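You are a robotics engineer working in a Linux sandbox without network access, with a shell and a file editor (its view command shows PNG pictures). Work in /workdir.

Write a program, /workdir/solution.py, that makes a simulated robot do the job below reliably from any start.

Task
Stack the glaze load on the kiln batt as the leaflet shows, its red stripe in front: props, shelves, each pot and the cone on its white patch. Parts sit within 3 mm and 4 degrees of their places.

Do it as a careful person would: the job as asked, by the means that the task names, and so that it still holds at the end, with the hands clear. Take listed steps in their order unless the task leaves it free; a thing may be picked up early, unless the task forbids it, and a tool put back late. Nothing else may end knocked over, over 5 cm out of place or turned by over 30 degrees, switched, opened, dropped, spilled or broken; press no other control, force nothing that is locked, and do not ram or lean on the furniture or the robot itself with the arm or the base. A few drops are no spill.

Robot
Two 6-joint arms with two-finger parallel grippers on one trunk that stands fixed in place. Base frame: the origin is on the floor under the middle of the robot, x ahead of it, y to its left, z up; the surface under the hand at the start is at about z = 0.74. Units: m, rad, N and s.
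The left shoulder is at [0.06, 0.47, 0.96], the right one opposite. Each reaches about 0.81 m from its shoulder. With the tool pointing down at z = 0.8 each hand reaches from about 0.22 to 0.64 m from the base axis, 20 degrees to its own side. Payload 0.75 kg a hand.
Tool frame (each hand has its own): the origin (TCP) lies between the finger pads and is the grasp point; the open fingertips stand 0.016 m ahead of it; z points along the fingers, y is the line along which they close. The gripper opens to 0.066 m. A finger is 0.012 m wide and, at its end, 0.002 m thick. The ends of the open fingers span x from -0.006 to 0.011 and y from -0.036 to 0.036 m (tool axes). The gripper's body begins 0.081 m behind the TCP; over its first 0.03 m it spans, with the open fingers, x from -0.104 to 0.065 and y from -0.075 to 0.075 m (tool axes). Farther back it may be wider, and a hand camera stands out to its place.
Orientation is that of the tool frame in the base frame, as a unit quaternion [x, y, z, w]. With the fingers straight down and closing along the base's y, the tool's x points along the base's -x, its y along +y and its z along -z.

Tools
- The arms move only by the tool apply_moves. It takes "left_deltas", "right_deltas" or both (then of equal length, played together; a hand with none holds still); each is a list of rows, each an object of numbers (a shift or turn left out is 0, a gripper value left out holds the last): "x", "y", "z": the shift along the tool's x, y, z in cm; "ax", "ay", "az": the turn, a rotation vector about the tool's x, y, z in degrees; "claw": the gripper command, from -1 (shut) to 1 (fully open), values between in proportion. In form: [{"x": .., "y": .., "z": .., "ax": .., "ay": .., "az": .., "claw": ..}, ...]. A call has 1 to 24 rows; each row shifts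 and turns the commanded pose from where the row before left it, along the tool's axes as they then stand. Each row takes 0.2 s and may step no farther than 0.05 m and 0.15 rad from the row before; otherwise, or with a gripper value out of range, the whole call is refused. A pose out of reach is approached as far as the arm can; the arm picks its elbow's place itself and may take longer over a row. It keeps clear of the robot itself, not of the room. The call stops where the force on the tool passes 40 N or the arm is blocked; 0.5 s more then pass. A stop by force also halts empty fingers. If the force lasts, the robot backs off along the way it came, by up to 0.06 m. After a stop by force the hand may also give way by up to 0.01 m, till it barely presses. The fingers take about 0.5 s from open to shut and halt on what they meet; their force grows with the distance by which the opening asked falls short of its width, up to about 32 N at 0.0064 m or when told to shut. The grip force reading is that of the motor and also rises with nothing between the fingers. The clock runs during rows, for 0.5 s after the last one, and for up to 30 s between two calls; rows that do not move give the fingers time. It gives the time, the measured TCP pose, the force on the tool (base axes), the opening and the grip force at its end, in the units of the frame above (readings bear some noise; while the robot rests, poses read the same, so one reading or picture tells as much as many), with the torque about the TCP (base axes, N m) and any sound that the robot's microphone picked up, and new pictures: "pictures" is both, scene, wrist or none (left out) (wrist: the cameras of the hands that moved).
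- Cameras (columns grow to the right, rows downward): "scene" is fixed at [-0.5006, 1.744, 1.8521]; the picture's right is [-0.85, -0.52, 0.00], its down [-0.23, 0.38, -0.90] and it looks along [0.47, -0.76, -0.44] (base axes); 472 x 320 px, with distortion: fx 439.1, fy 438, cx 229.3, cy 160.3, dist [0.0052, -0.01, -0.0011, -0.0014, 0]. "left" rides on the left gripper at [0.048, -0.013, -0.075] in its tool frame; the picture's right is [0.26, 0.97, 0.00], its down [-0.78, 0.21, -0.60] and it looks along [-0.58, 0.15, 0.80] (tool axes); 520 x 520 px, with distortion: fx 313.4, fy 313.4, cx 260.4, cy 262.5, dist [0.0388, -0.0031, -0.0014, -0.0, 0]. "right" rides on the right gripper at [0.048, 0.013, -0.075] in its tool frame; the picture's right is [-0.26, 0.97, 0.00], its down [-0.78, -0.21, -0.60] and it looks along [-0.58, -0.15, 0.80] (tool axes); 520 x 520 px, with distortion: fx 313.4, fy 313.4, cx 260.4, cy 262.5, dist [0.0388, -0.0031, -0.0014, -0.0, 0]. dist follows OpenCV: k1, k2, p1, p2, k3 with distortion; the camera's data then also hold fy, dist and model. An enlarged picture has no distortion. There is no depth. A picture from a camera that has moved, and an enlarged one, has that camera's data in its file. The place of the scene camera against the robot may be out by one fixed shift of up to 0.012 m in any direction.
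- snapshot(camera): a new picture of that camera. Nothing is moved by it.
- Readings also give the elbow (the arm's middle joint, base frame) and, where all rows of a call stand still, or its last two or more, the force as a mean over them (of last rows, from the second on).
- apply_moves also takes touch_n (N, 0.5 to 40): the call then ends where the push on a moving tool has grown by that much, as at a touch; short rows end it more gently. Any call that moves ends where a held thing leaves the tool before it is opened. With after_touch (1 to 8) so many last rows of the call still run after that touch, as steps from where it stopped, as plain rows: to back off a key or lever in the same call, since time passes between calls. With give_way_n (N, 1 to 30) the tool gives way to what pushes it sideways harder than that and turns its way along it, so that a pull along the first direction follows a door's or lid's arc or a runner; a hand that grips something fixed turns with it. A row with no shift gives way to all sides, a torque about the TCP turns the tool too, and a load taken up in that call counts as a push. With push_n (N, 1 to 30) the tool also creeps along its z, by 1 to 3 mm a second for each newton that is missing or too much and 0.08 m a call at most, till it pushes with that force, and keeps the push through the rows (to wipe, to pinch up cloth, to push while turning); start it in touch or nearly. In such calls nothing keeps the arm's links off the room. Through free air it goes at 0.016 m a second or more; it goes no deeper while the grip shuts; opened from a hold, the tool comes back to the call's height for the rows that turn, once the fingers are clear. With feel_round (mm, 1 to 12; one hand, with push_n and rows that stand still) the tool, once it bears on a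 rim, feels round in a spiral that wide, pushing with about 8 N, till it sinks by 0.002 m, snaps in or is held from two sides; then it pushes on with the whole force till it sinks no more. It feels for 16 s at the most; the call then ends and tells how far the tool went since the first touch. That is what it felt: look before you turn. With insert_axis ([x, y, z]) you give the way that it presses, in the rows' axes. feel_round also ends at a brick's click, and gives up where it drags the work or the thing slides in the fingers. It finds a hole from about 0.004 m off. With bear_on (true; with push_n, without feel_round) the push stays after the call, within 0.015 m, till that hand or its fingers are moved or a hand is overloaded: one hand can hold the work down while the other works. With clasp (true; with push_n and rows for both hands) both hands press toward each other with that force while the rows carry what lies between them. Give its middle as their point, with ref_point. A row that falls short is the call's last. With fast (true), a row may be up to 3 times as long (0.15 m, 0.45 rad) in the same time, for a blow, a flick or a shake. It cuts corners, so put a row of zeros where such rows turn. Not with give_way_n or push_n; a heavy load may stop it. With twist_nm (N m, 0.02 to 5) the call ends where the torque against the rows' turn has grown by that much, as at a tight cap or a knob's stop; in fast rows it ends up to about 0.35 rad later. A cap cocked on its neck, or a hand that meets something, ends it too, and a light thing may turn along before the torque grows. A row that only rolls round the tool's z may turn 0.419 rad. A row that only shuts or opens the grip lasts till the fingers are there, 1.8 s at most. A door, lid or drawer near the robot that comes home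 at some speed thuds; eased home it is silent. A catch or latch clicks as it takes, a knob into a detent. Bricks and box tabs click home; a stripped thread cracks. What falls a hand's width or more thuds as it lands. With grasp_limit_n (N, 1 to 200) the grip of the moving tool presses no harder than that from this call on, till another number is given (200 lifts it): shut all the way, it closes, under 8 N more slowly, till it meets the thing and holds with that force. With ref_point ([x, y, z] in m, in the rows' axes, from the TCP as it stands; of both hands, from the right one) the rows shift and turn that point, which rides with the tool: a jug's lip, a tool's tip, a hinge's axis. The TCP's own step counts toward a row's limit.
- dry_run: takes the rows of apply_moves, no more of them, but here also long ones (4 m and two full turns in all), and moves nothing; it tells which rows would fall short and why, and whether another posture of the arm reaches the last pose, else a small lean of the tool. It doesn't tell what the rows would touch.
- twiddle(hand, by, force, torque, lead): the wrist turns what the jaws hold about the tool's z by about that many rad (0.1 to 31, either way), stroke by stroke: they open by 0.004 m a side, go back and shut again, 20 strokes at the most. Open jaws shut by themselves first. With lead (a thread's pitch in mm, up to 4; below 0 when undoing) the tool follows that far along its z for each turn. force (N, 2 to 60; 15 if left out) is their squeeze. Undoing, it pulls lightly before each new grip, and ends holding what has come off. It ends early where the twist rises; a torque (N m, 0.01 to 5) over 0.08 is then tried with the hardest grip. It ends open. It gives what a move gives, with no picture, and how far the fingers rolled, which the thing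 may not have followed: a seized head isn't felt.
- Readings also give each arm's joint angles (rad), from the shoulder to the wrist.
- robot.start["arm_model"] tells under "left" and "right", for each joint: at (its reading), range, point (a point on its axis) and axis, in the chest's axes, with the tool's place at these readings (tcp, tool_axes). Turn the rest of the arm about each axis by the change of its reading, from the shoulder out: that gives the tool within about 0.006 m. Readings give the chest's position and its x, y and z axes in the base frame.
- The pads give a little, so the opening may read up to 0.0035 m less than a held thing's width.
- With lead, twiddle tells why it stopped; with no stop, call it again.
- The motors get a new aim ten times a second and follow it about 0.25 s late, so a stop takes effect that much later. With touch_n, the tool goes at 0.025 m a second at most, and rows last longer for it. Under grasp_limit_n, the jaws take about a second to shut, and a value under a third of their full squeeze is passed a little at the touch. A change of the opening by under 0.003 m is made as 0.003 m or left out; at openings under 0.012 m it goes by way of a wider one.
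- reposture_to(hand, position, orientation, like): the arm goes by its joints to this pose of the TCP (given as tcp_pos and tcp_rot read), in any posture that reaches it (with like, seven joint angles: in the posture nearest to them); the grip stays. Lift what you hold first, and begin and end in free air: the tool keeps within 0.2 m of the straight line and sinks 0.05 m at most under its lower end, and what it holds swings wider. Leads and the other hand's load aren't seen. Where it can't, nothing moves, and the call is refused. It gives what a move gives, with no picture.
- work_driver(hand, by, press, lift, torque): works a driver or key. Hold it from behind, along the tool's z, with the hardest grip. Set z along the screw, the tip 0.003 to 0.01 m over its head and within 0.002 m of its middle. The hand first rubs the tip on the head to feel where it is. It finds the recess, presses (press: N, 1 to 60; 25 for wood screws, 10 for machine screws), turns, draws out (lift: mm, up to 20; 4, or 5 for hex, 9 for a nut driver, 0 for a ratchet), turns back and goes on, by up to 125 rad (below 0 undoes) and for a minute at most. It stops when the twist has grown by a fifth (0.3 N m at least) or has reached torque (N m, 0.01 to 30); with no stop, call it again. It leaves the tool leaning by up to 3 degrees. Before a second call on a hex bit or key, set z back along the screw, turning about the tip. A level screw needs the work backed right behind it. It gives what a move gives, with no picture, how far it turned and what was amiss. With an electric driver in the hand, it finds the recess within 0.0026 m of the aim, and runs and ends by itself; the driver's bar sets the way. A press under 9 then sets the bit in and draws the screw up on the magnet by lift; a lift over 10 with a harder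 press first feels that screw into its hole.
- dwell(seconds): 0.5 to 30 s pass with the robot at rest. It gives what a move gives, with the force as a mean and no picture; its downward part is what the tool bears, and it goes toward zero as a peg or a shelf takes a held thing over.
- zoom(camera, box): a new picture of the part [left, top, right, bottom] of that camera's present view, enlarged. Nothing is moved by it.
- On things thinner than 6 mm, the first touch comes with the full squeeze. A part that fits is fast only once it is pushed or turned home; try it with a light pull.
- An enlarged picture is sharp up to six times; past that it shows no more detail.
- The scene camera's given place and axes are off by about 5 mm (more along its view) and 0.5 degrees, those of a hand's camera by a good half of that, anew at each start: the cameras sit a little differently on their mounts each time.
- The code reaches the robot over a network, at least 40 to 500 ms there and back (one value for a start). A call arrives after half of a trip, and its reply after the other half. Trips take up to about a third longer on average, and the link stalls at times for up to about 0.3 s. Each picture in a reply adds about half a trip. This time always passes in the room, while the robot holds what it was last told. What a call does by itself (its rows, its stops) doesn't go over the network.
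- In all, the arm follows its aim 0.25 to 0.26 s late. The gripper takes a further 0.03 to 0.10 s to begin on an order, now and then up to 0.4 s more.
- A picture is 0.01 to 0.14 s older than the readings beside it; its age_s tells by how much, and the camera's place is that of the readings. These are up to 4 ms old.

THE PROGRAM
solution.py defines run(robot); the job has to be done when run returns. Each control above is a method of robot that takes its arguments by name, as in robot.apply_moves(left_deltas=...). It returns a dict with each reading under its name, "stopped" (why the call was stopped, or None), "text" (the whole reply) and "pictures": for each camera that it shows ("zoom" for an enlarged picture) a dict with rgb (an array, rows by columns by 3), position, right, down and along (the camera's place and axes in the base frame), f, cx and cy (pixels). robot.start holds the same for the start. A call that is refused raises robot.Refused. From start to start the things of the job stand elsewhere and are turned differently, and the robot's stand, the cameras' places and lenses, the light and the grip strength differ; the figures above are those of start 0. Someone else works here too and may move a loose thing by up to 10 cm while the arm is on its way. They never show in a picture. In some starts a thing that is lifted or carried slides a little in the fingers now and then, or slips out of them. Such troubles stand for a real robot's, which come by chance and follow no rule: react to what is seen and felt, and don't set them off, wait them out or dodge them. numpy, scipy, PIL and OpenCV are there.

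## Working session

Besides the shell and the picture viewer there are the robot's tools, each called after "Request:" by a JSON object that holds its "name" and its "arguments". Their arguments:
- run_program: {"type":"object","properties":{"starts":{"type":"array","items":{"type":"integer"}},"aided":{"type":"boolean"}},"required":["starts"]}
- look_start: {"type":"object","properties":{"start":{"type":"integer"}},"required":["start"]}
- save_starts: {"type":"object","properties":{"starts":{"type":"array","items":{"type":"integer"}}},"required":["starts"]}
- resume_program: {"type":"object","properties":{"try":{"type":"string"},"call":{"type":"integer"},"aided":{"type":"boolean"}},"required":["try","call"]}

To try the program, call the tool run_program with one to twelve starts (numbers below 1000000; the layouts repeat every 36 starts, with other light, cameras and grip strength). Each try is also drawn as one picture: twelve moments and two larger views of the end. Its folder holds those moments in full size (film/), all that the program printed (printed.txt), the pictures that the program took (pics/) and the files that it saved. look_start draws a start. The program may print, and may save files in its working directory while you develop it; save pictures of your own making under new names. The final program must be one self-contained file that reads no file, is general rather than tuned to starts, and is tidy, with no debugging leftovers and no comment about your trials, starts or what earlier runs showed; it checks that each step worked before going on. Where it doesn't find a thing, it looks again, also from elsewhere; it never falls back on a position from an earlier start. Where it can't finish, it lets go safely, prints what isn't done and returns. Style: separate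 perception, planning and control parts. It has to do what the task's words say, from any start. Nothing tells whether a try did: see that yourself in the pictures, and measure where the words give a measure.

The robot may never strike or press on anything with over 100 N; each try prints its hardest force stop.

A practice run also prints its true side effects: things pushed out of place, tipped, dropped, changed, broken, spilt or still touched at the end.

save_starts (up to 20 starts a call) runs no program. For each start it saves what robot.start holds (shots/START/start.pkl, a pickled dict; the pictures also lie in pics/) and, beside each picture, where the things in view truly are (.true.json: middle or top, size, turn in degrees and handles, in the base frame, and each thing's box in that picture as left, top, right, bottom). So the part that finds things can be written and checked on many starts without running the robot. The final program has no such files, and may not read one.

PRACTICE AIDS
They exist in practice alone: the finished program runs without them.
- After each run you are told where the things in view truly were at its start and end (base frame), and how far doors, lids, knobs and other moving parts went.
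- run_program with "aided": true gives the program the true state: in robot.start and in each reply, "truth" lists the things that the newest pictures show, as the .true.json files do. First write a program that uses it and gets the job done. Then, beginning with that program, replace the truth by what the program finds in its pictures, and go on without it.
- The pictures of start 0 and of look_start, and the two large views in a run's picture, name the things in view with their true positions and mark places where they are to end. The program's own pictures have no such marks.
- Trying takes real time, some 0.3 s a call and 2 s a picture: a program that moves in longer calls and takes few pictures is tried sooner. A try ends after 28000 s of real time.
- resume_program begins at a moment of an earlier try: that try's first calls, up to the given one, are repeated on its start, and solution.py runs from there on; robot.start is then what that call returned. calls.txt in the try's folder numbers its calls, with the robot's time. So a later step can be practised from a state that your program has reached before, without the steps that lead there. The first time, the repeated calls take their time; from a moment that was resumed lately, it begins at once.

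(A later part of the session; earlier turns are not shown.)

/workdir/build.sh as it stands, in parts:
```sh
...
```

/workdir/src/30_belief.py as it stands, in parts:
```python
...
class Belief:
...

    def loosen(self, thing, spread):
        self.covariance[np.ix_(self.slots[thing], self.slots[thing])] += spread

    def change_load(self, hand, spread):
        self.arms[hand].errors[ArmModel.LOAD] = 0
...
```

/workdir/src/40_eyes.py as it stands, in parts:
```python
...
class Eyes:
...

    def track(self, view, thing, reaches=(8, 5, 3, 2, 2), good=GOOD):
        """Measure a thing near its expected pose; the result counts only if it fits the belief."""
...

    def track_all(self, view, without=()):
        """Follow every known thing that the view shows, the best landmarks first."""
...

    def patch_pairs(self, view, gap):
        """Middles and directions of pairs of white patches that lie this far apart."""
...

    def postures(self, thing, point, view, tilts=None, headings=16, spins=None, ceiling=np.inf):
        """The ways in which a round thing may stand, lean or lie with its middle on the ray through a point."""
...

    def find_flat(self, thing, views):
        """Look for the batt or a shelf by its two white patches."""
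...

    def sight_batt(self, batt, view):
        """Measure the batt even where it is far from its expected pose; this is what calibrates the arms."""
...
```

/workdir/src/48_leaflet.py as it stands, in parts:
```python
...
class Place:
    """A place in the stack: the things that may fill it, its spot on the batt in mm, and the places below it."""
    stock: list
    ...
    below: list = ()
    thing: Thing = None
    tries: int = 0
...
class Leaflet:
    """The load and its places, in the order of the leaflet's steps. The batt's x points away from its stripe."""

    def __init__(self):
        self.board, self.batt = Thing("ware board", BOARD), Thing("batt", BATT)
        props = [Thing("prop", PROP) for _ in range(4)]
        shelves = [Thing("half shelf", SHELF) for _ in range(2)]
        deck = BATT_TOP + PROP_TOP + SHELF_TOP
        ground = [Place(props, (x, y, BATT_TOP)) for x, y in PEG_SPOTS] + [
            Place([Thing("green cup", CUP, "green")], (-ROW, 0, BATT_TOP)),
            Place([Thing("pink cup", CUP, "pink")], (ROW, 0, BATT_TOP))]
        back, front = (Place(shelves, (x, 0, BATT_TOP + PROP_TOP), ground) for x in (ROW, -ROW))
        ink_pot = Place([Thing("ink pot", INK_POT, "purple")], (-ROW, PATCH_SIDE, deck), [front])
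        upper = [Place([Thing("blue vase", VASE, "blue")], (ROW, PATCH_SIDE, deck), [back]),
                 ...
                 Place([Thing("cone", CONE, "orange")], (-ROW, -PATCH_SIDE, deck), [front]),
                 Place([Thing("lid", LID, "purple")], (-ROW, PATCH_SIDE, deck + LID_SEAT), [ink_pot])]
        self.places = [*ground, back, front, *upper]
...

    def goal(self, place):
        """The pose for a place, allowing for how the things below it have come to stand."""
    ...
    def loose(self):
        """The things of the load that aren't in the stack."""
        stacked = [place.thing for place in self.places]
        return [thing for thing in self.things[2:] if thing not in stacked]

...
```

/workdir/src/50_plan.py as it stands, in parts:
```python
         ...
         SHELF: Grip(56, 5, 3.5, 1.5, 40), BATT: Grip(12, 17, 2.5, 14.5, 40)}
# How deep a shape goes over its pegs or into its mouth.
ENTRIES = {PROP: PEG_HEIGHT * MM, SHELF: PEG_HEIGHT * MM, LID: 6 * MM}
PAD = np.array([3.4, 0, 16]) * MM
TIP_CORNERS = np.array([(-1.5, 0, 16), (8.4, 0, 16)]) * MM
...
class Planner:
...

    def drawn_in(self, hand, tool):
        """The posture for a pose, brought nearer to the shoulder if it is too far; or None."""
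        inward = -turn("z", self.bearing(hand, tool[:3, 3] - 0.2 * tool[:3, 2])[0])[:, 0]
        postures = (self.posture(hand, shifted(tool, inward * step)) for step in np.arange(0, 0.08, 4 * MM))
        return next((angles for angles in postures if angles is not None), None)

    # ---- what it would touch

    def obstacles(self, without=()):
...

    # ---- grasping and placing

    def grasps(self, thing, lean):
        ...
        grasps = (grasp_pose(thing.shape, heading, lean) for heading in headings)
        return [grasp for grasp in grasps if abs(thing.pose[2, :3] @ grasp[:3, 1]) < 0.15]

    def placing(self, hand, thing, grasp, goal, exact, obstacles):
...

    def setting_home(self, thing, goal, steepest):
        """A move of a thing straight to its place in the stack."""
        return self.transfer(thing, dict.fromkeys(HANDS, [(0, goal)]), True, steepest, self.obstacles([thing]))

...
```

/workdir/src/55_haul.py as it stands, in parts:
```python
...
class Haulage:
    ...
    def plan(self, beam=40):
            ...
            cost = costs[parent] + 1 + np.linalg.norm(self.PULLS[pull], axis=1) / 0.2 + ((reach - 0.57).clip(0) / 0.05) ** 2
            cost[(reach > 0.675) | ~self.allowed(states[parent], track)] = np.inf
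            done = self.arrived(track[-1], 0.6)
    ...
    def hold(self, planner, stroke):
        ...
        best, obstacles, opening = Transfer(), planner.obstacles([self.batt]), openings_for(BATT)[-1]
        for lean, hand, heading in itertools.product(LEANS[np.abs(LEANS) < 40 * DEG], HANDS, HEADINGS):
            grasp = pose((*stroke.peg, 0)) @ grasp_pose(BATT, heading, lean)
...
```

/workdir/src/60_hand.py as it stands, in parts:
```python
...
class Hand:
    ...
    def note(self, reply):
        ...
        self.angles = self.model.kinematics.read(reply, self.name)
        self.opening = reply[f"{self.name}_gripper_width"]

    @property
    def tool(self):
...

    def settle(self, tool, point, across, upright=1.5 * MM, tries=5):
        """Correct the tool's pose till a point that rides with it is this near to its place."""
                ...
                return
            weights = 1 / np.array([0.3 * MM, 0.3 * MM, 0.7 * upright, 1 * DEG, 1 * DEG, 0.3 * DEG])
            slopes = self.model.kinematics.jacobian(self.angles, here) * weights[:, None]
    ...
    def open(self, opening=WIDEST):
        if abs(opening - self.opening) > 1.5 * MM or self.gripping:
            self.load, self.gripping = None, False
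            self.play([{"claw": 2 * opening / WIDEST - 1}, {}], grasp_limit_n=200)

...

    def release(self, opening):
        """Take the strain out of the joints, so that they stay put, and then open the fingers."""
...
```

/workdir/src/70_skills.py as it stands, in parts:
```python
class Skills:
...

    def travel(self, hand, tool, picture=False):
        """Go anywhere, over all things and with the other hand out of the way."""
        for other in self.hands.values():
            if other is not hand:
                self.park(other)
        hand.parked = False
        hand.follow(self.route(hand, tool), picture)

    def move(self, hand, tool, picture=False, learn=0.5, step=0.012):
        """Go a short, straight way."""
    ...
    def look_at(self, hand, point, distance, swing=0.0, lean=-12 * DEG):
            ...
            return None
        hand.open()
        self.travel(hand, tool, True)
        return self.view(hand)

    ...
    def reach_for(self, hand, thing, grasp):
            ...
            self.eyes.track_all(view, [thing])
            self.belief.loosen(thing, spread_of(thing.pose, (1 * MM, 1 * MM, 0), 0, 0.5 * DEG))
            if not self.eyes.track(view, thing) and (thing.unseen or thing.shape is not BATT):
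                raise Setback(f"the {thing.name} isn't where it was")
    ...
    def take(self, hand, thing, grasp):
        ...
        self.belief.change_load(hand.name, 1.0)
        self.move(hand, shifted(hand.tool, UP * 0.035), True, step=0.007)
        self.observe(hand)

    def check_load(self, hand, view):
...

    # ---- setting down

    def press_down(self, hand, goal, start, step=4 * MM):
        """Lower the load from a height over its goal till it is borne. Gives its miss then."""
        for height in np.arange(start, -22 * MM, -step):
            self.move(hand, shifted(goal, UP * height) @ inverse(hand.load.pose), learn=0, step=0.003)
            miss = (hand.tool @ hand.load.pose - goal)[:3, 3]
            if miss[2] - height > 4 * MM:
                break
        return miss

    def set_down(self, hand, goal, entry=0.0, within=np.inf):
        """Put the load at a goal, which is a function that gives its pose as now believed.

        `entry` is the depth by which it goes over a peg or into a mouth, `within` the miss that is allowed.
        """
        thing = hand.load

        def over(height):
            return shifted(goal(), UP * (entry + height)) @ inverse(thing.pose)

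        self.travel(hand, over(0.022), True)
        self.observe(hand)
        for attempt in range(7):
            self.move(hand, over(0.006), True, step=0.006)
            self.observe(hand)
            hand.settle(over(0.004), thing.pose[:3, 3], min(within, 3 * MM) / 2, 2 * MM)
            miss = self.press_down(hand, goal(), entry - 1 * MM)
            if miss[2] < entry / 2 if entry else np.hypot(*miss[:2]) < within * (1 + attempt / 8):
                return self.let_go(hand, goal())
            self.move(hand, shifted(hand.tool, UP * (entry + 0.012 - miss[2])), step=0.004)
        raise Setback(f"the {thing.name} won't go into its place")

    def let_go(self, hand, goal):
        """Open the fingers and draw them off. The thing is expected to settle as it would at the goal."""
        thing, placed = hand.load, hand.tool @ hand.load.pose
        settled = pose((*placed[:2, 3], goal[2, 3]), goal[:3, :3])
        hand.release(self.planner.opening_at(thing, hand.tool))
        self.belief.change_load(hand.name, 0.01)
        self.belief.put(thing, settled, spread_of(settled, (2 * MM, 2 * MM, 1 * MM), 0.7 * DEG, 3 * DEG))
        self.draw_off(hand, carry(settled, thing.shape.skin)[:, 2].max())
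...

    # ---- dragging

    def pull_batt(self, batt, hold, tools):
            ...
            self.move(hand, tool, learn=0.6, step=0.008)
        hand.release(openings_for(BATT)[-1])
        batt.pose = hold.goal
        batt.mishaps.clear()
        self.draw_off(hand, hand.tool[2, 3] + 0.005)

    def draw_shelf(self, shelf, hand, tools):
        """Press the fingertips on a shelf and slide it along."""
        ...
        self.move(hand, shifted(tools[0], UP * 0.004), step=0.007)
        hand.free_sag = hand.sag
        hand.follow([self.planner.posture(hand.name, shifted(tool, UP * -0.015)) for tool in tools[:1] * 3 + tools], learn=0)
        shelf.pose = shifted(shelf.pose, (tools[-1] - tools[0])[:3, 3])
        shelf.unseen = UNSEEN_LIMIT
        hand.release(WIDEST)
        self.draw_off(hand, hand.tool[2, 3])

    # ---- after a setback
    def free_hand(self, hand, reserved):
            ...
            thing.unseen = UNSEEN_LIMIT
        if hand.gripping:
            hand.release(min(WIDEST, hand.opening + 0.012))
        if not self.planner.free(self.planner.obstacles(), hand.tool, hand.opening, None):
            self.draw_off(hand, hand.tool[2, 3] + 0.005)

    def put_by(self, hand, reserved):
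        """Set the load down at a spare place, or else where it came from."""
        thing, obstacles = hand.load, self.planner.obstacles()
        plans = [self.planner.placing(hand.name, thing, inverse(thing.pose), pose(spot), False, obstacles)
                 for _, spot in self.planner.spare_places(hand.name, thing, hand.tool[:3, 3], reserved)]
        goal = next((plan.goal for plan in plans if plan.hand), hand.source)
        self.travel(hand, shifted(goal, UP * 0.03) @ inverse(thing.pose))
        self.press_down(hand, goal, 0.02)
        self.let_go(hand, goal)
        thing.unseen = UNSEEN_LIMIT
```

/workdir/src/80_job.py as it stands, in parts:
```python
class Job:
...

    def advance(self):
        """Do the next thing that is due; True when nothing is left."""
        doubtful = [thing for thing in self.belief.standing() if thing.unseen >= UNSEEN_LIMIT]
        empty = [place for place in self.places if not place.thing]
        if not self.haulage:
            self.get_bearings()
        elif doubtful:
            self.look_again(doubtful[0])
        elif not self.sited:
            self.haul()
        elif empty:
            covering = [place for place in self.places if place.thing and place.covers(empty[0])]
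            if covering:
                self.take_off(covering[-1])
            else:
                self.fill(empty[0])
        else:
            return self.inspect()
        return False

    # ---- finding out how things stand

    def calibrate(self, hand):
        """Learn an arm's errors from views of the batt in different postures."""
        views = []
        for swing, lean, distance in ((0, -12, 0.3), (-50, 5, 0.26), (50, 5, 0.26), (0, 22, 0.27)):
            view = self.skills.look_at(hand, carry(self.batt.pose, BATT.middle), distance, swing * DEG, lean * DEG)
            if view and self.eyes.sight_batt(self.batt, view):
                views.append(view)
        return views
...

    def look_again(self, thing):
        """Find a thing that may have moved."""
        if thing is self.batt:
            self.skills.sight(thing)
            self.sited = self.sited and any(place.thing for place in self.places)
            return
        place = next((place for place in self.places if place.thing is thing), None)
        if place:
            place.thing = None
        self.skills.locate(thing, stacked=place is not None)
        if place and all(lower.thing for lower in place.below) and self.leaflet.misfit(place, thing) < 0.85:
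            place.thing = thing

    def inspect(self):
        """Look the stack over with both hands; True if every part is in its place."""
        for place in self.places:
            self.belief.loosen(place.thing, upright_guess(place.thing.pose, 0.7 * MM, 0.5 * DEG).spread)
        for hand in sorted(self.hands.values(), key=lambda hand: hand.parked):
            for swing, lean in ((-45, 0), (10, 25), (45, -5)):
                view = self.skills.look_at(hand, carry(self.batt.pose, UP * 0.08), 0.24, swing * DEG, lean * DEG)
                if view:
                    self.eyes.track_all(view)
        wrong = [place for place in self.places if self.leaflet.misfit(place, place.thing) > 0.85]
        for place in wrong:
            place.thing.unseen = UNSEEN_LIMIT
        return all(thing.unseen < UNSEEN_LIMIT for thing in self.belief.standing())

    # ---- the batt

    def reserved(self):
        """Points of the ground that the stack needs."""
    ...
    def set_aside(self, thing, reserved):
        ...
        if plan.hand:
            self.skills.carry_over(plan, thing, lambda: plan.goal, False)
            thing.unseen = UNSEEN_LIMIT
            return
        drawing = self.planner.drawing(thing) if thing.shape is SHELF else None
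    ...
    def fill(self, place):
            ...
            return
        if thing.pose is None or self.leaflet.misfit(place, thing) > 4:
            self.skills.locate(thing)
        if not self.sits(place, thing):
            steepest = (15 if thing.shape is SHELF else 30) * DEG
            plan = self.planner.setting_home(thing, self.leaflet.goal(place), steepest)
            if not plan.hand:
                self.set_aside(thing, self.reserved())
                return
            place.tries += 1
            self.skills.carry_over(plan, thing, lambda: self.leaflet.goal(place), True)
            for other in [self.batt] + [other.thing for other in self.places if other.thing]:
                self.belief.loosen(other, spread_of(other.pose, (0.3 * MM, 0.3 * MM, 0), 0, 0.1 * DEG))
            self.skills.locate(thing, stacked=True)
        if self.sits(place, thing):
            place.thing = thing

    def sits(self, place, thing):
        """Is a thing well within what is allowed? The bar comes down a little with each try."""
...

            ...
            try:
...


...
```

```bash
cd /workdir && python - <<'EOF'
def edit(p,*pairs):
    p='/workdir/src/'+p; s=open(p).read()
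    for pair in pairs:
        if len(pair)==2:
            assert s.count(pair[0])==1,(p,pair[0],s.count(pair[0])); s=s.replace(*pair)
        else:
            a=s.index(pair[0]); b=s.index(pair[1],a) if pair[1] else len(s); s=s[:a]+pair[2]+s[b:]
    open(p,'w').write(s)
open('/workdir/tmp/ed.py','w').write('''def edit(p,*pairs):
    p=p if p[0]=='/' else '/workdir/src/'+p; s=open(p).read()
    for pair in pairs:
        if len(pair)==2:
            assert s.count(pair[0])==1,(p,pair[0],s.count(pair[0])); s=s.replace(*pair)
        else:
            a=s.index(pair[0]); b=s.index(pair[1],a) if pair[1] else len(s); s=s[:a]+pair[2]+s[b:]
    open(p,'w').write(s)
''')
edit('40_eyes.py',
('    def track(self','    def track_all','''    def surprises(self, view, thing, fit):
        miss = to_twist(inverse(self.belief.seen_from(view, thing)) @ fit.pose)
        return miss @ np.linalg.solve(self.belief.spread_in(view, thing), miss) > 40

    def track(self, view, thing, reaches=(8, 5, 3, 2, 2), good=GOOD):
        """Measure a thing near its expected pose. A surprising result counts only if it is very clear."""
        fit = self.measure(view, thing, reaches)
        plain = fit.expected > 50
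        if plain and fit.share > 0.6 and not thing.holder and self.surprises(view, thing, fit):
            self.belief.jostle(thing, 3 * MM)
            fit = self.measure(view, thing, reaches)
        if fit.expected < 20 or fit.share < good or self.surprises(view, thing, fit):
            thing.unseen += plain and not 0.3 < fit.share < good
            return None
        self.belief.accept(view, thing, fit)
        thing.unseen = 0
        return fit

'''),
('    def patch_pairs','    def postures','''    def patch_pairs(self, view, gap, height):
        """Middles and directions of pairs of white patches that lie this far apart, at about this height."""
        points = [point for strength, point in self.spots(view, "white", height, 0.019) if strength > 0.14]
        return [((first + second) / 2, np.arctan2(*(second - first)[1::-1]))
                for first, second in itertools.combinations(points, 2)
                if abs(np.linalg.norm(second - first) / gap - 1) < 0.2]

'''),
('    def find_flat','    def sight_batt','''    def find_flat(self, thing, views, foot=TABLE_Z + 0.008, tilt=2 * DEG):
        """Look for the batt or a shelf by its two white patches; gives the best guess and its view."""
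        gap, yaws = (2 * ROW, (0, np.pi)) if thing.shape is BATT else (2 * PATCH_SIDE, (np.pi / 2,))
        taken = [carry(other.pose, UP * FLATS[other.shape]) for other in self.belief.standing()
                 if other is not thing and other.shape in (BATT, SHELF)]
        best, best_view = Guess(None, None, 0.5), None
        for view in views:
            for (middle, direction), yaw in itertools.product(
                    self.patch_pairs(view, gap * MM, foot + FLATS[thing.shape]), yaws):
                placed = flat_pose(*middle[:2], foot, direction + yaw)
                guess = Guess(placed, spread_of(placed, (0.01, 0.01, 0.006 + 0.03 * tilt), tilt, 8 * DEG))
                guess = self.weigh(thing, guess, [view], (14, 10, 7, 5, 3, 2, 2))
                if guess.score > best.score and all(np.linalg.norm(guess.pose[:3, 3] - top) > 0.04 for top in taken):
                    best, best_view = guess, view
        return best, best_view

    def find_shelf(self, shelf, views):
        """Look for a shelf lying flat, and then for one that rests on other things."""
        for foot, tilt in ((0.010, 2), (0.020, 9), (0.045, 9), (0.070, 9)):
            guess, view = self.find_flat(shelf, views, TABLE_Z + foot, tilt * DEG)
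            if guess.score > 0.6 or view and tilt < 5:
                break
        else:
            return
        chosen = [view] + self.clearest(shelf, guess.pose, views, 3)
        guess = self.weigh(shelf, loose_guess(SHELF, guess.pose), chosen, (5, 3, 2))
        level = self.belief.floor(guess.pose[None, :3, 3], guess.pose[2, 3] + 0.008)[0]
        if tilt_of(guess.pose) < 3 * DEG and abs(guess.pose[2, 3] - level) < 5 * MM:
            placed = flat_pose(*guess.pose[:2, 3], level, yaw_of(guess.pose))
            guess = Guess(placed, spread_of(placed, (8 * MM, 8 * MM, 0.7 * MM), 0.7 * DEG, 5 * DEG))
        self.adopt(shelf, guess, chosen)

'''))
edit('30_belief.py',
('    def change_load(self','''    def jostle(self, thing, shift):
        """Allow for a thing having been pushed about so far over what it stands on."""
        self.loosen(thing, spread_of(thing.pose, (shift, shift, 0), 0, shift / 0.1))

    def change_load(self'''))
edit('48_leaflet.py',
('    """A place in the stack:','    thing: Thing = None','''    """A place in the stack: the things that may fill it, its spot on the batt in mm, the places below it,
    and the share of the allowed miss that is good enough for it."""
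    stock: list
    spot: tuple
    below: list = ()
    bar: float = 0.5
'''),
("Place(props, (x, y, BATT_TOP))","Place(props, (x, y, BATT_TOP), bar=0.6)"),
("PROP_TOP), ground)","PROP_TOP), ground, 0.7)"),
("(-ROW, PATCH_SIDE, deck), [front])","(-ROW, PATCH_SIDE, deck), [front], 0.42)"),
("[ink_pot])]","[ink_pot], 0.75)]"),
('    def goal(self','    def loose','''    def bearers(self, place):
        """The things that a place rests on, other than the batt."""
        return [lower.thing for lower in place.below if lower.spot[0] == place.spot[0] and lower.shape is not CUP]

    def marks(self, place):
        """The pose of a place as the batt marks it, and as the things that bear it do."""
        drawn = self.batt.pose @ pose(np.array(place.spot) * MM)
        bearers = [thing.pose for thing in self.bearers(place) if thing]
        if not bearers:
            return drawn, drawn
        if place.shape is SHELF:
            tops = [carry(prop, UP * PROP_TOP * MM) for prop in bearers]
            if len(tops) < 2:
                return drawn, drawn
            across = np.arctan2(*(tops[0] - tops[1])[1::-1]) - np.pi / 2
            return drawn, flat_pose(*np.mean(tops, axis=0)[:2], drawn[2, 3], across)
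        side = np.sign(bearers[0][:3, 1] @ drawn[:3, 1])
        spot = (0, 0, LID_SEAT) if place.shape is LID else (0, side * place.spot[1], SHELF_TOP)
        return drawn, pose(carry(bearers[0], np.array(spot) * MM), drawn[:3, :3])

    def goal(self, place):
        """The pose to aim at. Pegs and mouths have to be met; a pot goes midway between its two marks."""
        return blend(*self.marks(place), 1.0 if place.shape in (SHELF, LID) else 0.5)

    def misfit(self, place, thing):
        """How far a thing is from either mark of a place, as a share of the 3 mm and 4 degrees that are allowed."""
        shares = []
        for mark in self.marks(place):
            miss = inverse(mark) @ thing.pose
            spin = {CONE: wrap(yaw_of(miss)), SHELF: wrap(yaw_of(miss), np.pi)}.get(thing.shape, 0.0)
            shares += [np.linalg.norm(miss[:3, 3]) / (3 * MM), np.hypot(tilt_of(miss), spin) / (4 * DEG)]
        return max(shares)

    def sits(self, place, thing):
        """Is a thing well within what is allowed? The bar is eased a little with each try."""
        return self.misfit(place, thing) < min(place.bar + 0.05 * max(place.tries - 1, 0), self.WORST)

    def place_of(self, thing):
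        return next((place for place in self.places if place.thing is thing), None)

    def shaded(self, thing):
        """Is a thing under the shelves, where it may not show?"""
        place = self.place_of(thing)
        return bool(place) and any(upper.thing and upper.shape is SHELF and upper.covers(place) for upper in self.places)

'''),
('''away from its stripe."""

''','''away from its stripe."""

    WORST = 0.85

'''),
('''        stacked = [place.thing for place in self.places]
        return [thing for thing in self.things[2:] if thing not in stacked]''','''        return [thing for thing in self.things[2:] if not self.place_of(thing)]'''))
edit('50_plan.py',
('# How deep a shape goes over','PAD = np','''# How far above its place a shape is lined up: over its pegs or its pot's mouth, or just clear of its patch.
HOVERS = {PROP: 11.5 * MM, SHELF: 11.5 * MM, LID: 6.5 * MM, CUP: 1.3 * MM, VASE: 1.3 * MM, INK_POT: 1.3 * MM,
          CONE: 1.3 * MM}
'''),
('    def drawn_in','    # ---- what it would touch','''    def drawn_in(self, hand, tool):
        """The posture for a pose, moved toward the middle of the arm's range if it is outside; or None."""
        bearing, distance = self.bearing(hand, tool[:3, 3] - 0.2 * tool[:3, 2])
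        inward = turn("z", bearing)[:, 0] * np.sign(0.38 - distance)
        postures = (self.posture(hand, shifted(tool, inward * step)) for step in np.arange(0, 0.08, 4 * MM))
        return next((angles for angles in postures if angles is not None), None)

'''),
('''    # ---- grasping and placing
''','''    def opening_over(self, thing, tool):
        """The widest opening, and so the best view, that keeps clear of a thing's neighbours."""
        obstacles, tightest = self.obstacles([thing]), openings_for(thing.shape)[0]
        return next((opening for opening in np.linspace(WIDEST, tightest, 5)
                     if self.hand_gap(obstacles, tool, opening) > 6 * MM), tightest)

    def top_near(self, point):
        """The height of the highest thing round a point."""
        obstacles = self.obstacles()[len(STAND_EDGE):]
        return obstacles[np.linalg.norm(obstacles[:, :2] - point[:2], axis=1) < 0.045, 2].max(initial=TABLE_Z)

    # ---- grasping and placing
'''),
('''        return [grasp for grasp in grasps if abs(thing.pose[2, :3] @ grasp[:3, 1]) < 0.15]''',
'''        return [grasp for grasp in grasps
                if abs(thing.pose[2, :3] @ grasp[:3, 1]) < (0.5 if thing.shape is SHELF else 0.15)]'''))
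edit('55_haul.py',("(reach > 0.675)","(reach > 0.71)"),("np.abs(LEANS) < 40 * DEG","np.abs(LEANS) < 45 * DEG"))
edit('60_hand.py',
('''        self.opening = reply[f"{self.name}_gripper_width"]
''','''        self.opening = reply[f"{self.name}_gripper_width"]
        self.support = reply[f"{self.name}_wrist_force"][2]
'''),
('    def settle(self','            weights = 1','''    def miss(self, tool, point):
        """The shift and turn that would take a point that rides with the tool to its place at a tool pose."""
        rotation = Rotation.from_matrix(tool[:3, :3] @ self.tool[:3, :3].T)
        return np.r_[carry(tool, point) - carry(self.tool, point), rotation.as_rotvec()]

    def is_at(self, tool, point, across, upright):
        miss = self.miss(tool, point)
        return np.hypot(*miss[:2]) < across and abs(miss[2]) < upright and abs(miss[5]) < 0.8 * DEG

    def settle(self, tool, point, across, upright, tries):
        """Correct the tool's pose till a point that rides with it is this near to its place."""
        for _ in range(tries):
            if self.is_at(tool, point, across, upright):
                return
            here, miss = carry(self.tool, point), self.miss(tool, point)
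'''),
('    def release(self',None,'''    def relax(self):
        """Take the strain out of the joints, so that they stay put when the fingers open."""
        self.play(self.rows_to(self.angles - self.RESTING - self.sag))

    def pause(self):
        """Stand still and take a picture."""
        self.play([{}], picture=True)
'''),
('''            self.load, self.gripping = None, False
''','''            self.sag = self.free_sag if self.gripping else self.sag
            self.load, self.gripping = None, False
'''))
edit('70_skills.py',
('''        hand.open()
        for clearance, go''','''        hand.open(self.planner.opening_over(thing, approach(0.008)))
        for clearance, go'''),
('''            self.belief.loosen(thing, spread_of(thing.pose, (1 * MM, 1 * MM, 0), 0, 0.5 * DEG))
''','''            self.belief.jostle(thing, 1 * MM)
'''),
('''        self.move(hand, shifted(hand.tool, UP * 0.035), True, step=0.007)
        self.observe(hand)
''','''        width = hand.opening
        self.move(hand, shifted(hand.tool, UP * 0.035), True, step=0.007)
        self.observe(hand)
        slide = np.linalg.norm(carry(inverse(thing.pose), PAD) - carry(inverse(held), PAD))
        if slide > 0.7 * GRIPS[thing.shape].depth * MM + 2 * MM or abs(hand.opening - width) > 1.2 * MM:
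            raise Setback(f"the {thing.name} has slid in the fingers")
'''),
('    # ---- setting down','    # ---- dragging','''    # ---- setting down

    def press_down(self, hand, goal, force):
        """Lower the load toward its goal till it is borne with about this force. Gives its height then."""
        def height():
            return (hand.tool @ hand.load.pose - goal)[2, 3]

        stiffness = (0.5 / self.planner.bearing(hand.name, goal[:3, 3])[1]) ** 2
        step = np.clip(3.5 * MM / stiffness, 1.5 * MM, 4 * MM)
        for aim in np.arange(height() - step, -25 * MM, -step):
            self.move(hand, shifted(goal, UP * aim) @ inverse(hand.load.pose), learn=0, step=0.003)
            if hand.support > force or height() - aim > 8 * MM / stiffness + 2 * MM:
                break
        return height()

    def hover(self, hand, goal, height):
        """The tool's pose that holds the load at a height over its goal."""
        return shifted(goal(), UP * height) @ inverse(hand.load.pose)

    def come_over(self, hand, goal, height, bearers):
        """Bring the load to a height over its goal, and see that what is to bear it is still there."""
        self.travel(hand, self.hover(hand, goal, height + 0.018), True)
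        self.observe(hand)
        self.move(hand, self.hover(hand, goal, height + 0.005), True, step=0.006)
        self.observe(hand)
        for thing in bearers:
            if thing.unseen >= 2:
                thing.unseen = UNSEEN_LIMIT
                raise Setback(f"the {thing.name} isn't where it was")

    def line_up(self, hand, goal, height, within, rounds):
        """Correct the hovering load till a fresh picture shows it this near to the spot over its goal."""
        for _ in range(rounds):
            hand.settle(self.hover(hand, goal, height), hand.load.pose[:3, 3], within, 1 * MM, 8)
            hand.pause()
            self.observe(hand)
            within *= 1.1
            if hand.is_at(self.hover(hand, goal, height), hand.load.pose[:3, 3], within + 0.1 * MM, 1.4 * MM):
                return

    def set_in_place(self, hand, goal, bearers):
        """Put the load at a place in the stack. The goal is a function that gives its pose as now believed.

        Pressing makes the soft arm creep aside. So only what pegs guide is pressed home; the rest is let go
        just clear of its seat.
        """
        thing, height = hand.load, HOVERS[hand.load.shape]
        self.come_over(hand, goal, height, bearers)
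        if thing.shape not in (PROP, SHELF):
            self.line_up(hand, goal, height, 0.5 * MM, 7)
            self.let_go(hand, goal())
            return
        for _ in range(6):
            self.line_up(hand, goal, height, 1.0 * MM, 2)
            if self.press_down(hand, goal(), 7) < PEG_HEIGHT * MM / 2:
                hand.relax()
                self.let_go(hand, goal())
                return
            self.move(hand, shifted(hand.tool, UP * 0.008), step=0.004)
        raise Setback(f"the {thing.name} won't go over its pegs")

    def set_down(self, hand, goal):
        """Put the load down where a few millimetres don't matter."""
        thing = hand.load
        if np.linalg.norm((hand.tool @ thing.pose - goal)[:2, 3]) > 0.025:
            self.travel(hand, shifted(goal, UP * 0.02) @ inverse(thing.pose))
        self.press_down(hand, goal, 4)
        hand.relax()
        self.let_go(hand, goal)
        thing.unseen = UNSEEN_LIMIT

    def let_go(self, hand, goal):
        """Open the fingers and draw them off. The thing is expected to settle as it would at the goal."""
        thing, placed = hand.load, hand.tool @ hand.load.pose
        settled = pose((*placed[:2, 3], goal[2, 3]), goal[:3, :3])
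        opening = self.planner.opening_at(thing, hand.tool)
        self.belief.change_load(hand.name, 0.01)
        self.belief.put(thing, settled, spread_of(settled, (2 * MM, 2 * MM, 1 * MM), 0.7 * DEG, 3 * DEG))
        hand.open(opening)
        self.draw_off(hand)

    def draw_off(self, hand):
        """Back off along the fingers till their tips are over the things round them."""
        tool = hand.tool
        rise = self.planner.top_near(tool[:3, 3]) + 0.012 - carry(tool, TIP_CORNERS)[:, 2].min()
        self.move(hand, backed(tool, max(rise, 0.02) / max(-tool[2, 2], 0.5)), step=0.007)

'''),
('''        hand.release(openings_for(BATT)[-1])
''','''        hand.sag = hand.free_sag
        hand.relax()
        hand.open(openings_for(BATT)[-1])
'''),
("self.draw_off(hand, hand.tool[2, 3] + 0.005)\n\n    def draw_shelf","self.draw_off(hand)\n\n    def draw_shelf"),
("        hand.free_sag = hand.sag\n",""),
('''        hand.release(WIDEST)
        self.draw_off(hand, hand.tool[2, 3])
''','''        self.draw_off(hand)
'''),
('''        if hand.gripping:
''',None,'''        if hand.gripping:
            hand.sag = hand.free_sag
            hand.relax()
            hand.open(min(WIDEST, hand.opening + 0.012))
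        if not self.planner.free(self.planner.obstacles(), hand.tool, hand.opening, None):
            self.draw_off(hand)

    def put_by(self, hand, reserved):
        """Set the load down where it came from if it is still over that; else at a spare place, if there is one."""
        thing, goal = hand.load, hand.source
        if np.linalg.norm((hand.tool @ thing.pose - goal)[:2, 3]) > 0.025:
            plans = [self.planner.placing(hand.name, thing, inverse(thing.pose), pose(spot), False, self.planner.obstacles())
                     for _, spot in self.planner.spare_places(hand.name, thing, hand.tool[:3, 3], reserved)]
            goal = next((plan.goal for plan in plans if plan.hand), goal)
        self.set_down(hand, goal)
'''),
('''        hand.open()
        self.travel(hand, tool, True)
        return self.view(hand)''','''        self.travel(hand, tool, True, WIDEST)
        return self.view(hand)'''),
('''    def travel(self, hand, tool, picture=False):
        """Go anywhere, over all things and with the other hand out of the way."""
''','''    def travel(self, hand, tool, picture=False, opening=None):
        """Go anywhere, over all things and with the other hand out of the way."""
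'''),
('''        hand.parked = False
        hand.follow(self.route(hand, tool), picture)''','''        hand.parked = False
        if opening:
            hand.open(opening)
        hand.follow(self.route(hand, tool), picture)'''),
)
edit('70_skills.py',
('''    def travel(self, hand, tool, picture=False, opening=None):''','''    def travel(self, hand, tool, picture=False):'''),
('''        if opening:
            hand.open(opening)
''',''),
('''        self.travel(hand, tool, True, WIDEST)
''','''        hand.open()
        self.travel(hand, tool, True)
'''))
edit('80_job.py',
('    def advance(self','    # ---- finding out','''    def advance(self):
        """Do the next thing that is due; True when nothing is left."""
        filled = [place for place in self.places if place.thing]
        due = next((place for place in self.places if not place.thing), None)
        in_the_way = [place for place in filled if not self.sited or due and place.covers(due)]
        doubtful = self.doubtful()
        if not self.haulage:
            self.get_bearings()
        elif doubtful:
            self.look_again(doubtful[0])
        elif in_the_way:
            self.take_off(in_the_way[-1])
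        elif not self.sited:
            self.haul()
        elif due:
            self.fill(due)
        else:
            self.inspect()
            return not self.doubtful()
        return False

    def doubtful(self):
        """The things that haven't shown where they were believed to be, or that have left their places."""
        lost = [thing for thing in self.belief.standing()
                if thing.unseen >= UNSEEN_LIMIT and not self.leaflet.shaded(thing)]
        return lost + [place.thing for place in self.places
                       if place.thing and self.leaflet.misfit(place, place.thing) > Leaflet.WORST]

'''),
('    def look_again','    # ---- the batt','''    def look_again(self, thing):
        """Find a thing that may have moved. What stands on the batt is taken to have moved with it."""
        place = self.leaflet.place_of(thing)
        if thing is self.batt:
            before = thing.pose
            self.skills.sight(thing)
            self.sited = self.sited and self.haulage.arrived(self.haulage.state, 2.0)
            for stacked in filter(self.leaflet.place_of, self.belief.standing()):
                stacked.pose = thing.pose @ inverse(before) @ stacked.pose
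                self.belief.jostle(stacked, 2 * MM)
        elif place:
            place.thing = None
            self.skills.locate(thing, stacked=True)
            if self.leaflet.misfit(place, thing) < Leaflet.WORST:
                place.thing = thing
        else:
            self.skills.locate(thing)

    def inspect(self):
        """Look the stack over with both hands."""
        for place in self.places:
            if not self.leaflet.shaded(place.thing):
                self.belief.jostle(place.thing, 0.7 * MM)
        for hand in sorted(self.hands.values(), key=lambda hand: hand.parked):
            for swing, lean in ((-45, 0), (10, 25), (45, -5)):
                view = self.skills.look_at(hand, carry(self.batt.pose, UP * 0.08), 0.24, swing * DEG, lean * DEG)
                if view:
                    self.eyes.track_all(view)

'''),
('''            self.skills.carry_over(plan, thing, lambda: plan.goal, False)
            thing.unseen = UNSEEN_LIMIT
''','''            self.skills.take(self.hands[plan.hand], thing, plan.grasp)
            self.skills.set_down(self.hands[plan.hand], plan.goal)
            thing.mishaps.clear()
'''),
('        if thing.pose is None or self.leaflet.misfit','    def stand_down','''        if thing.pose is None or self.leaflet.misfit(place, thing) > 4:
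            self.skills.locate(thing)
        if not self.leaflet.sits(place, thing):
            plan = self.planner.setting_home(thing, self.leaflet.goal(place))
            if not plan.hand:
                self.set_aside(thing, self.reserved())
                return
            self.bring_home(place, thing, plan)
            self.skills.locate(thing, stacked=True)
        if self.leaflet.sits(place, thing):
            place.thing = thing

    def bring_home(self, place, thing, plan):
        """Take a thing and set it in its place, turned as suits the way in which it has come to be held."""
        hand, bearers = self.hands[plan.hand], self.leaflet.bearers(place) or [self.batt]
        self.skills.take(hand, thing, plan.grasp)
        self.jostle_stack(place)
        goal = self.leaflet.goal(place)
        plan = self.planner.placing(hand.name, thing, inverse(thing.pose), goal, True, self.planner.obstacles())
        if not plan.hand:
            raise Setback(f"the {thing.name} is held the wrong way for its place")
        place.tries += 1
        self.skills.set_in_place(hand, lambda: self.leaflet.goal(place) @ inverse(goal) @ plan.goal, bearers)
        self.jostle_stack(place)
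        thing.mishaps.clear()

    def jostle_stack(self, place):
        """Work at a place may have nudged the stack, most of all what bears that place."""
        for thing in [self.batt, *filter(self.leaflet.place_of, self.belief.standing())]:
            self.belief.jostle(thing, (0.6 if thing in self.leaflet.bearers(place) else 0.15) * MM)

'''))
edit('50_plan.py',('''    def setting_home(self, thing, goal, steepest):
        """A move of a thing straight to its place in the stack."""
''','''    def setting_home(self, thing, goal):
        """A move of a thing straight to its place in the stack."""
        steepest = (15 if thing.shape is SHELF else 30) * DEG
'''))
edit('/workdir/tmp/dev.py',
("_wrap(Hand,'release'","def true_miss","""def _op(r,s,*a):
    if _D.pop('ld',None) is not None: dlog('  open moved',(s.tool-_D['rel'])[:3,3]*1e3)
_wrap(Hand,'open',before=lambda s,*a:_D.update(rel=s.tool,ld=s.load),after=_op)
_wrap(Hand,'relax',before=lambda s:_D.update(rel=s.tool),after=lambda r,s:np.abs(s.tool-_D['rel'])[:3,3].max()>.0015 and dlog('  relax moved',(s.tool-_D['rel'])[:3,3]*1e3))
_wrap(Skills,'line_up',before=lambda s,*a:_D.update(n0=_D['n']),after=lambda r,s,h,g,z,*a:dlog('  lined',(h.tool@h.load.pose-g())[:3,3]*1e3,'calls',_D['n']-_D['n0']))
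_wrap(Job,'__init__',after=lambda r,s,*a:_D.update(job=s))
def dump():
    J=_D.get('job')
    if J: _pk.dump(dict(things=[(t.name,t.pose,t.holder,t.mishaps) for t in J.leaflet.things],places=[J.leaflet.things.index(p.thing) if p.thing else None for p in J.places],errors={h:J.belief.arms[h].errors for h in HANDS},cov=J.belief.covariance.astype(np.float32),wood=J.eyes.wood,hands={h:(x.angles,x.opening) for h,x in J.hands.items()}),open(f"state{_D['n']}.pkl",'wb'))
"""),
("before=lambda s,m:dlog('SETBACK',m))","before=lambda s,m:(dlog('SETBACK',m),dump()))"),
("dlog('  touch',r*1e3,","dlog('  touch',(h.tool@h.load.pose-a[0])[:3,3]*1e3,"),
("def _sits","def dev_end","""def _sits(r,s,place,t):
    if s.misfit(place,t)<5 and _D.get('ls')!=_D['n']: dlog('SITS' if r else 'OFF',report(_D['job'],place,t)); _D['ls']=_D['n']
_wrap(Leaflet,'sits',after=_sits)
def _insp(r,s):
    dlog('INSPECT')
    for p in s.places: dlog('   end',report(s,p,p.thing),p.thing.unseen)
_wrap(Job,'inspect',after=_insp)
"""),
("dlog('STOPPED',r['stopped'],r['text'][:200].replace('\\n','|'))","dlog('STOPPED',r['stopped'][:70])"),
("_wrap(Skills,'sight'","_wrap(Skills,'survey',before=lambda s:dlog('SURVEY'))\n_wrap(Skills,'sight'"))
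EOF
./build.sh tmp/dev.py && python -m pyflakes solution.py 2>/dev/null | head; cat > tmp/t7.py <<'EOF'
# Monte Carlo: a thing dropped anywhere near the stack; can it be planned home?
from t3 import *
import copy
def world(s):
    S=pickle.load(open(f'/workdir/shots/{s}/start.pkl','rb')); Lf=Leaflet(); B=Belief(S,Lf.things); T=[t for t in truth(s) if 'leaf' not in t['name']]
    for x in Lf.things:
        c=[t for t in T if all(w in t['name'] for w in x.name.split()) and not(x.name=='ink pot' and 'lid' in t['name'])]
        if not c: continue
        t=c[0]; T.remove(t)
        if t['tilt']<5: P=tpose(t)
        else:
            R=turn('z',t['yaw']*DEG)@turn('y',t['tilt']*DEG); P=pose(t['centre']-R@x.shape.middle,R)
        B.put(x,P,upright_guess(P).spread)
    return S,Lf,B,Planner(B)
def routes(P,x,p):
    tool=x.pose@p.grasp; park=P.posture(p.hand,pose((.29,.55*(1 if p.hand=='left' else -1),1.02),tool_rotation(0)))
    if P.route(p.hand,park,backed(tool,.06),WIDEST,None) is None: return 'noway-in'
    up=P.drawn_in(p.hand,shifted(tool,UP*.035)); old=x.pose; x.pose,x.holder=inverse(p.grasp),p.hand
    r=P.route(p.hand,up,shifted(p.goal,UP*.02)@p.grasp,.04,x); x.pose,x.holder=old,None
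    return 'noway-out' if r is None else ''
if __name__=='__main__':
  rng=np.random.default_rng(int(sys.argv[1]))
  for it in range(int(sys.argv[2])):
    S,Lf,B,P=world(int(rng.integers(36)))
    if Lf.board.pose is None or Lf.batt.pose is None: continue
    H=Haulage(B,Lf.board,Lf.batt); Lf.batt.pose=H.resting(H.site); k=rng.choice([0,1,2,3,4,5,8,9,10,11,12])
    if any(t.pose is None for t in Lf.things):
        for t in Lf.things:
            if t.pose is None: t.pose=flat_pose(.7,-.6,.74)
    for pl in Lf.places[:k]: t=Lf.candidate(pl); t.pose=Lf.goal(pl); pl.thing=t
    pl=Lf.places[k]; x=Lf.candidate(pl); x.pose=None; ob=P.obstacles([Lf.board,Lf.batt])
    while True:
        tl=rng.choice([0,*RESTING_TILTS[x.shape][:1]*3]); R=turn('z',rng.uniform(0,7))@turn('y',tl*DEG); c=np.array([rng.uniform(.21,.6),rng.uniform(-.45,.45),.8])
        p0=B.rested(x,pose(c-R@x.shape.middle,R),.77)
        if P.gap(ob,x.shape,p0)>.001 and np.ptp(B.floor(carry(p0,x.shape.skin),.77))<.001: break
    x.pose=p0; o=[]; t0=time.time()
    for j in range(5):
        p=P.setting_home(x,Lf.goal(pl)); home=bool(p.hand)
        if not home: p=P.setting_aside(x,H.swept([]))
        if not p.hand: o.append('NONE'); break
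        o.append(('H' if home else 'a')+routes(P,x,p)); x.pose=p.goal
        if home: break
    if o[-1]!='H' or any(len(v)>1 for v in o): print(x.name,'tilt',tl,'at',c[:2].round(2),'head %.0f'%(np.arctan2(R[1,2],R[0,2])/DEG),'gap %.0f'%(P.gap(ob,x.shape,p0,.09)*1e3),o,round(time.time()-t0),flush=True)
  print('done')
EOF
cd tmp && (timeout 500 python t7.py 1 60 > o1.txt 2>&1 & timeout 500 python t7.py 2 60 > o2.txt 2>&1; wait; cat o1.txt o2.txt)
```

```text
pink cup tilt 88 at [ 0.58 -0.17] head 58 gap 9 ['NONE'] 1
cone tilt 99 at [ 0.29 -0.21] head 162 gap 28 ['NONE'] 1
ink pot tilt 90 at [ 0.25 -0.27] head 147 gap 20 ['NONE'] 1
prop tilt 90 at [0.48 0.  ] head 8 gap 28 ['NONE'] 1
prop tilt 90 at [0.24 0.42] head 101 gap 20 ['NONE'] 1
yellow vase tilt 90 at [0.25 0.22] head 116 gap 20 ['NONE'] 1
prop tilt 90 at [0.22 0.29] head 127 gap 20 ['NONE'] 1
lid tilt 135 at [ 0.27 -0.2 ] head 26 gap 20 ['NONE'] 0
cone tilt 99 at [ 0.41 -0.18] head 6 gap 20 ['NONE'] 1
prop tilt 90 at [ 0.6  -0.08] head 154 gap 28 ['NONE'] 1
prop tilt 90 at [ 0.46 -0.2 ] head 26 gap 15 ['NONE'] 1
done
cone tilt 99 at [0.4  0.17] head -27 gap 20 ['NONE'] 1
ink pot tilt 90 at [0.22 0.3 ] head 45 gap 20 ['NONE'] 1
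lid tilt 135 at [ 0.41 -0.44] head 147 gap 90 ['NONE'] 0
cone tilt 99 at [0.23 0.43] head -42 gap 20 ['NONE'] 1
prop tilt 90 at [0.45 0.17] head -124 gap 2 ['NONE'] 1
pink cup tilt 88 at [0.24 0.3 ] head 79 gap 20 ['NONE'] 1
prop tilt 90 at [0.24 0.22] head 95 gap 20 ['NONE'] 1
cone tilt 99 at [0.6  0.42] head -120 gap 90 ['NONE'] 1
green cup tilt 88 at [ 0.22 -0.16] head 87 gap 20 ['NONE'] 1
lid tilt 135 at [0.38 0.19] head 172 gap 20 ['NONE'] 0
cone tilt 99 at [0.47 0.04] head -167 gap 28 ['NONE'] 1
green cup tilt 88 at [0.25 0.21] head 131 gap 20 ['NONE'] 1
cone tilt 99 at [ 0.33 -0.12] head 57 gap 10 ['NONE'] 1
cone tilt 99 at [0.6  0.21] head 151 gap 90 ['NONE'] 1
doneTraceback (most recent call last):
  File "<stdin>", line 476, in <module>
  File "<stdin>", line 2, in edit
FileNotFoundError: [Errno 2] No such file or directory: '/workdir/src//workdir/tmp/dev.py'
```

```bash
cd /workdir && python - <<'EOF'
import sys; sys.path.insert(0,'tmp')
from ed import edit
edit('/workdir/tmp/dev.py',
("_wrap(Hand,'release'","def true_miss","""def _op(r,s,*a):
    if _D.pop('ld',None) is not None: dlog('  open moved',(s.tool-_D['rel'])[:3,3]*1e3)
_wrap(Hand,'open',before=lambda s,*a:_D.update(rel=s.tool,ld=s.load),after=_op)
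_wrap(Hand,'relax',before=lambda s:_D.update(rel=s.tool),after=lambda r,s:np.abs(s.tool-_D['rel'])[:3,3].max()>.0015 and dlog('  relax moved',(s.tool-_D['rel'])[:3,3]*1e3))
_wrap(Skills,'line_up',before=lambda s,*a:_D.update(n0=_D['n']),after=lambda r,s,h,g,z,*a:dlog('  lined',(h.tool@h.load.pose-g())[:3,3]*1e3,'calls',_D['n']-_D['n0']))
_wrap(Job,'__init__',after=lambda r,s,*a:_D.update(job=s))
def dump():
    J=_D.get('job')
    if J: _pk.dump(dict(things=[(t.name,t.pose,t.holder,t.mishaps) for t in J.leaflet.things],places=[J.leaflet.things.index(p.thing) if p.thing else None for p in J.places],errors={h:J.belief.arms[h].errors for h in HANDS},cov=J.belief.covariance.astype(np.float32),wood=J.eyes.wood,hands={h:(x.angles,x.opening) for h,x in J.hands.items()}),open(f"state{_D['n']}.pkl",'wb'))
"""),
("before=lambda s,m:dlog('SETBACK',m))","before=lambda s,m:(dlog('SETBACK',m[:60]),dump()))"),
("dlog('  touch',r*1e3,","dlog('  touch',(h.tool@h.load.pose-a[0])[:3,3]*1e3,"),
("def _sits","def dev_end","""def _sits(r,s,place,t):
    if s.misfit(place,t)<5 and _D.get('ls')!=_D['n']: dlog('SITS' if r else 'OFF',report(_D['job'],place,t)); _D['ls']=_D['n']
_wrap(Leaflet,'sits',after=_sits)
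def _insp(r,s):
    dlog('INSPECT')
    for p in s.places: dlog('   end',report(s,p,p.thing),p.thing.unseen)
_wrap(Job,'inspect',after=_insp)
"""),
("dlog('STOPPED',r['stopped'],r['text'][:200].replace('\\n','|'))","dlog('STOPPED',r['stopped'][:70])"),
("_wrap(Skills,'sight'","_wrap(Skills,'survey',before=lambda s:dlog('SURVEY'))\n_wrap(Skills,'sight'"))
EOF
./build.sh tmp/dev.py; cat > tmp/x.py <<'EOF'
from t7 import *
for s in (4,6,8,9,11,14,16,18,20,22,24,26,28,30,32,33):
    for t in truth(s):
        if t['tilt']>4 and 'leaf' not in t['name']: print(s,t['name'],t['centre'],t['tilt'],t['yaw'],t['foot_top_z'])
S,Lf,B,P=world(0); x=Lf.things[-6]; print(x.name)
for t in Lf.things[1:]: t.pose=None
for spin in (0,90,180,270):
  R=turn('z',0)@turn('y',99*DEG)@turn('z',spin*DEG); x.pose=B.rested(x,pose(np.array([.35,.25,.8]),R)); ob=P.obstacles([x])
  print(spin,x.pose[:3,3],[(round(l/DEG),len(P.grasps(x,l)),len(P.pickings('left',x,l,ob))) for l in LEANS if abs(l)>.5])
EOF
cd tmp; python x.py
```

```text
4 witness cone [0.472, -0.453, 0.772] 33 48.0 [0.737, 0.807]
6 kiln prop [0.415, 0.434, 0.754] 89 -3.0 [0.735, 0.773]
6 pink tea cup [0.347, -0.232, 0.767] 20 58.0 [0.734, 0.8]
6 yellow bud vase [0.522, -0.462, 0.761] 90 -6.0 [0.737, 0.786]
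8 green tea cup [0.369, -0.083, 0.764] 87 77.0 [0.73, 0.797]
8 yellow bud vase [0.548, -0.414, 0.761] 90 151.0 [0.737, 0.786]
9 kiln prop [0.447, 0.57, 0.754] 89 -175.0 [0.735, 0.773]
11 blue bud vase [0.616, -0.307, 0.762] 90 -1.0 [0.734, 0.789]
14 yellow bud vase [0.496, -0.409, 0.761] 90 -179.0 [0.732, 0.79]
16 green tea cup [0.318, -0.104, 0.764] 87 -83.0 [0.73, 0.797]
18 blue bud vase [0.347, -0.367, 0.761] 90 126.0 [0.732, 0.79]
20 yellow bud vase [0.429, -0.352, 0.762] 90 4.0 [0.738, 0.785]
22 witness cone [0.45, -0.477, 0.75] 99 9.0 [0.726, 0.774]
24 pink tea cup [0.337, -0.232, 0.767] 20 -3.0 [0.737, 0.797]
26 blue bud vase [0.515, -0.45, 0.761] 90 2.0 [0.732, 0.79]
28 kiln prop [0.451, 0.514, 0.754] 89 175.0 [0.735, 0.773]
30 green tea cup [0.321, -0.215, 0.764] 87 -95.0 [0.73, 0.797]
30 witness cone [0.395, -0.449, 0.772] 30 -163.0 [0.738, 0.806]
32 blue bud vase [0.493, -0.452, 0.761] 90 177.0 [0.732, 0.79]
33 kiln prop [0.398, 0.419, 0.754] 89 174.0 [0.735, 0.773]
cone
0 [0.35 0.25 0.76] [(35, 2, 0), (42, 2, 0), (-35, 2, 0), (49, 2, 0), (-42, 2, 0), (56, 2, 0), (65, 2, 1), (77, 2, 1), (-77, 2, 1), (90, 2, 1), (-90, 2, 1), (103, 2, 1), (-103, 2, 1), (135, 2, 1), (-135, 2, 0)]
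90 [0.35 0.25 0.76] [(35, 2, 0), (42, 2, 0), (-35, 2, 0), (49, 2, 0), (-42, 2, 0), (56, 2, 0), (65, 2, 1), (77, 2, 1), (-77, 2, 1), (90, 2, 1), (-90, 2, 1), (103, 2, 1), (-103, 2, 1), (135, 2, 1), (-135, 2, 0)]
180 [0.35 0.25 0.76] [(35, 2, 0), (42, 2, 0), (-35, 2, 0), (49, 2, 0), (-42, 2, 0), (56, 2, 0), (65, 2, 1), (77, 2, 1), (-77, 2, 1), (90, 2, 1), (-90, 2, 1), (103, 2, 1), (-103, 2, 1), (135, 2, 1), (-135, 2, 0)]
270 [0.35 0.25 0.76] [(35, 2, 0), (42, 2, 0), (-35, 2, 0), (49, 2, 0), (-42, 2, 0), (56, 2, 0), (65, 2, 1), (77, 2, 1), (-77, 2, 1), (90, 2, 1), (-90, 2, 1), (103, 2, 1), (-103, 2, 1), (135, 2, 1), (-135, 2, 0)]
```

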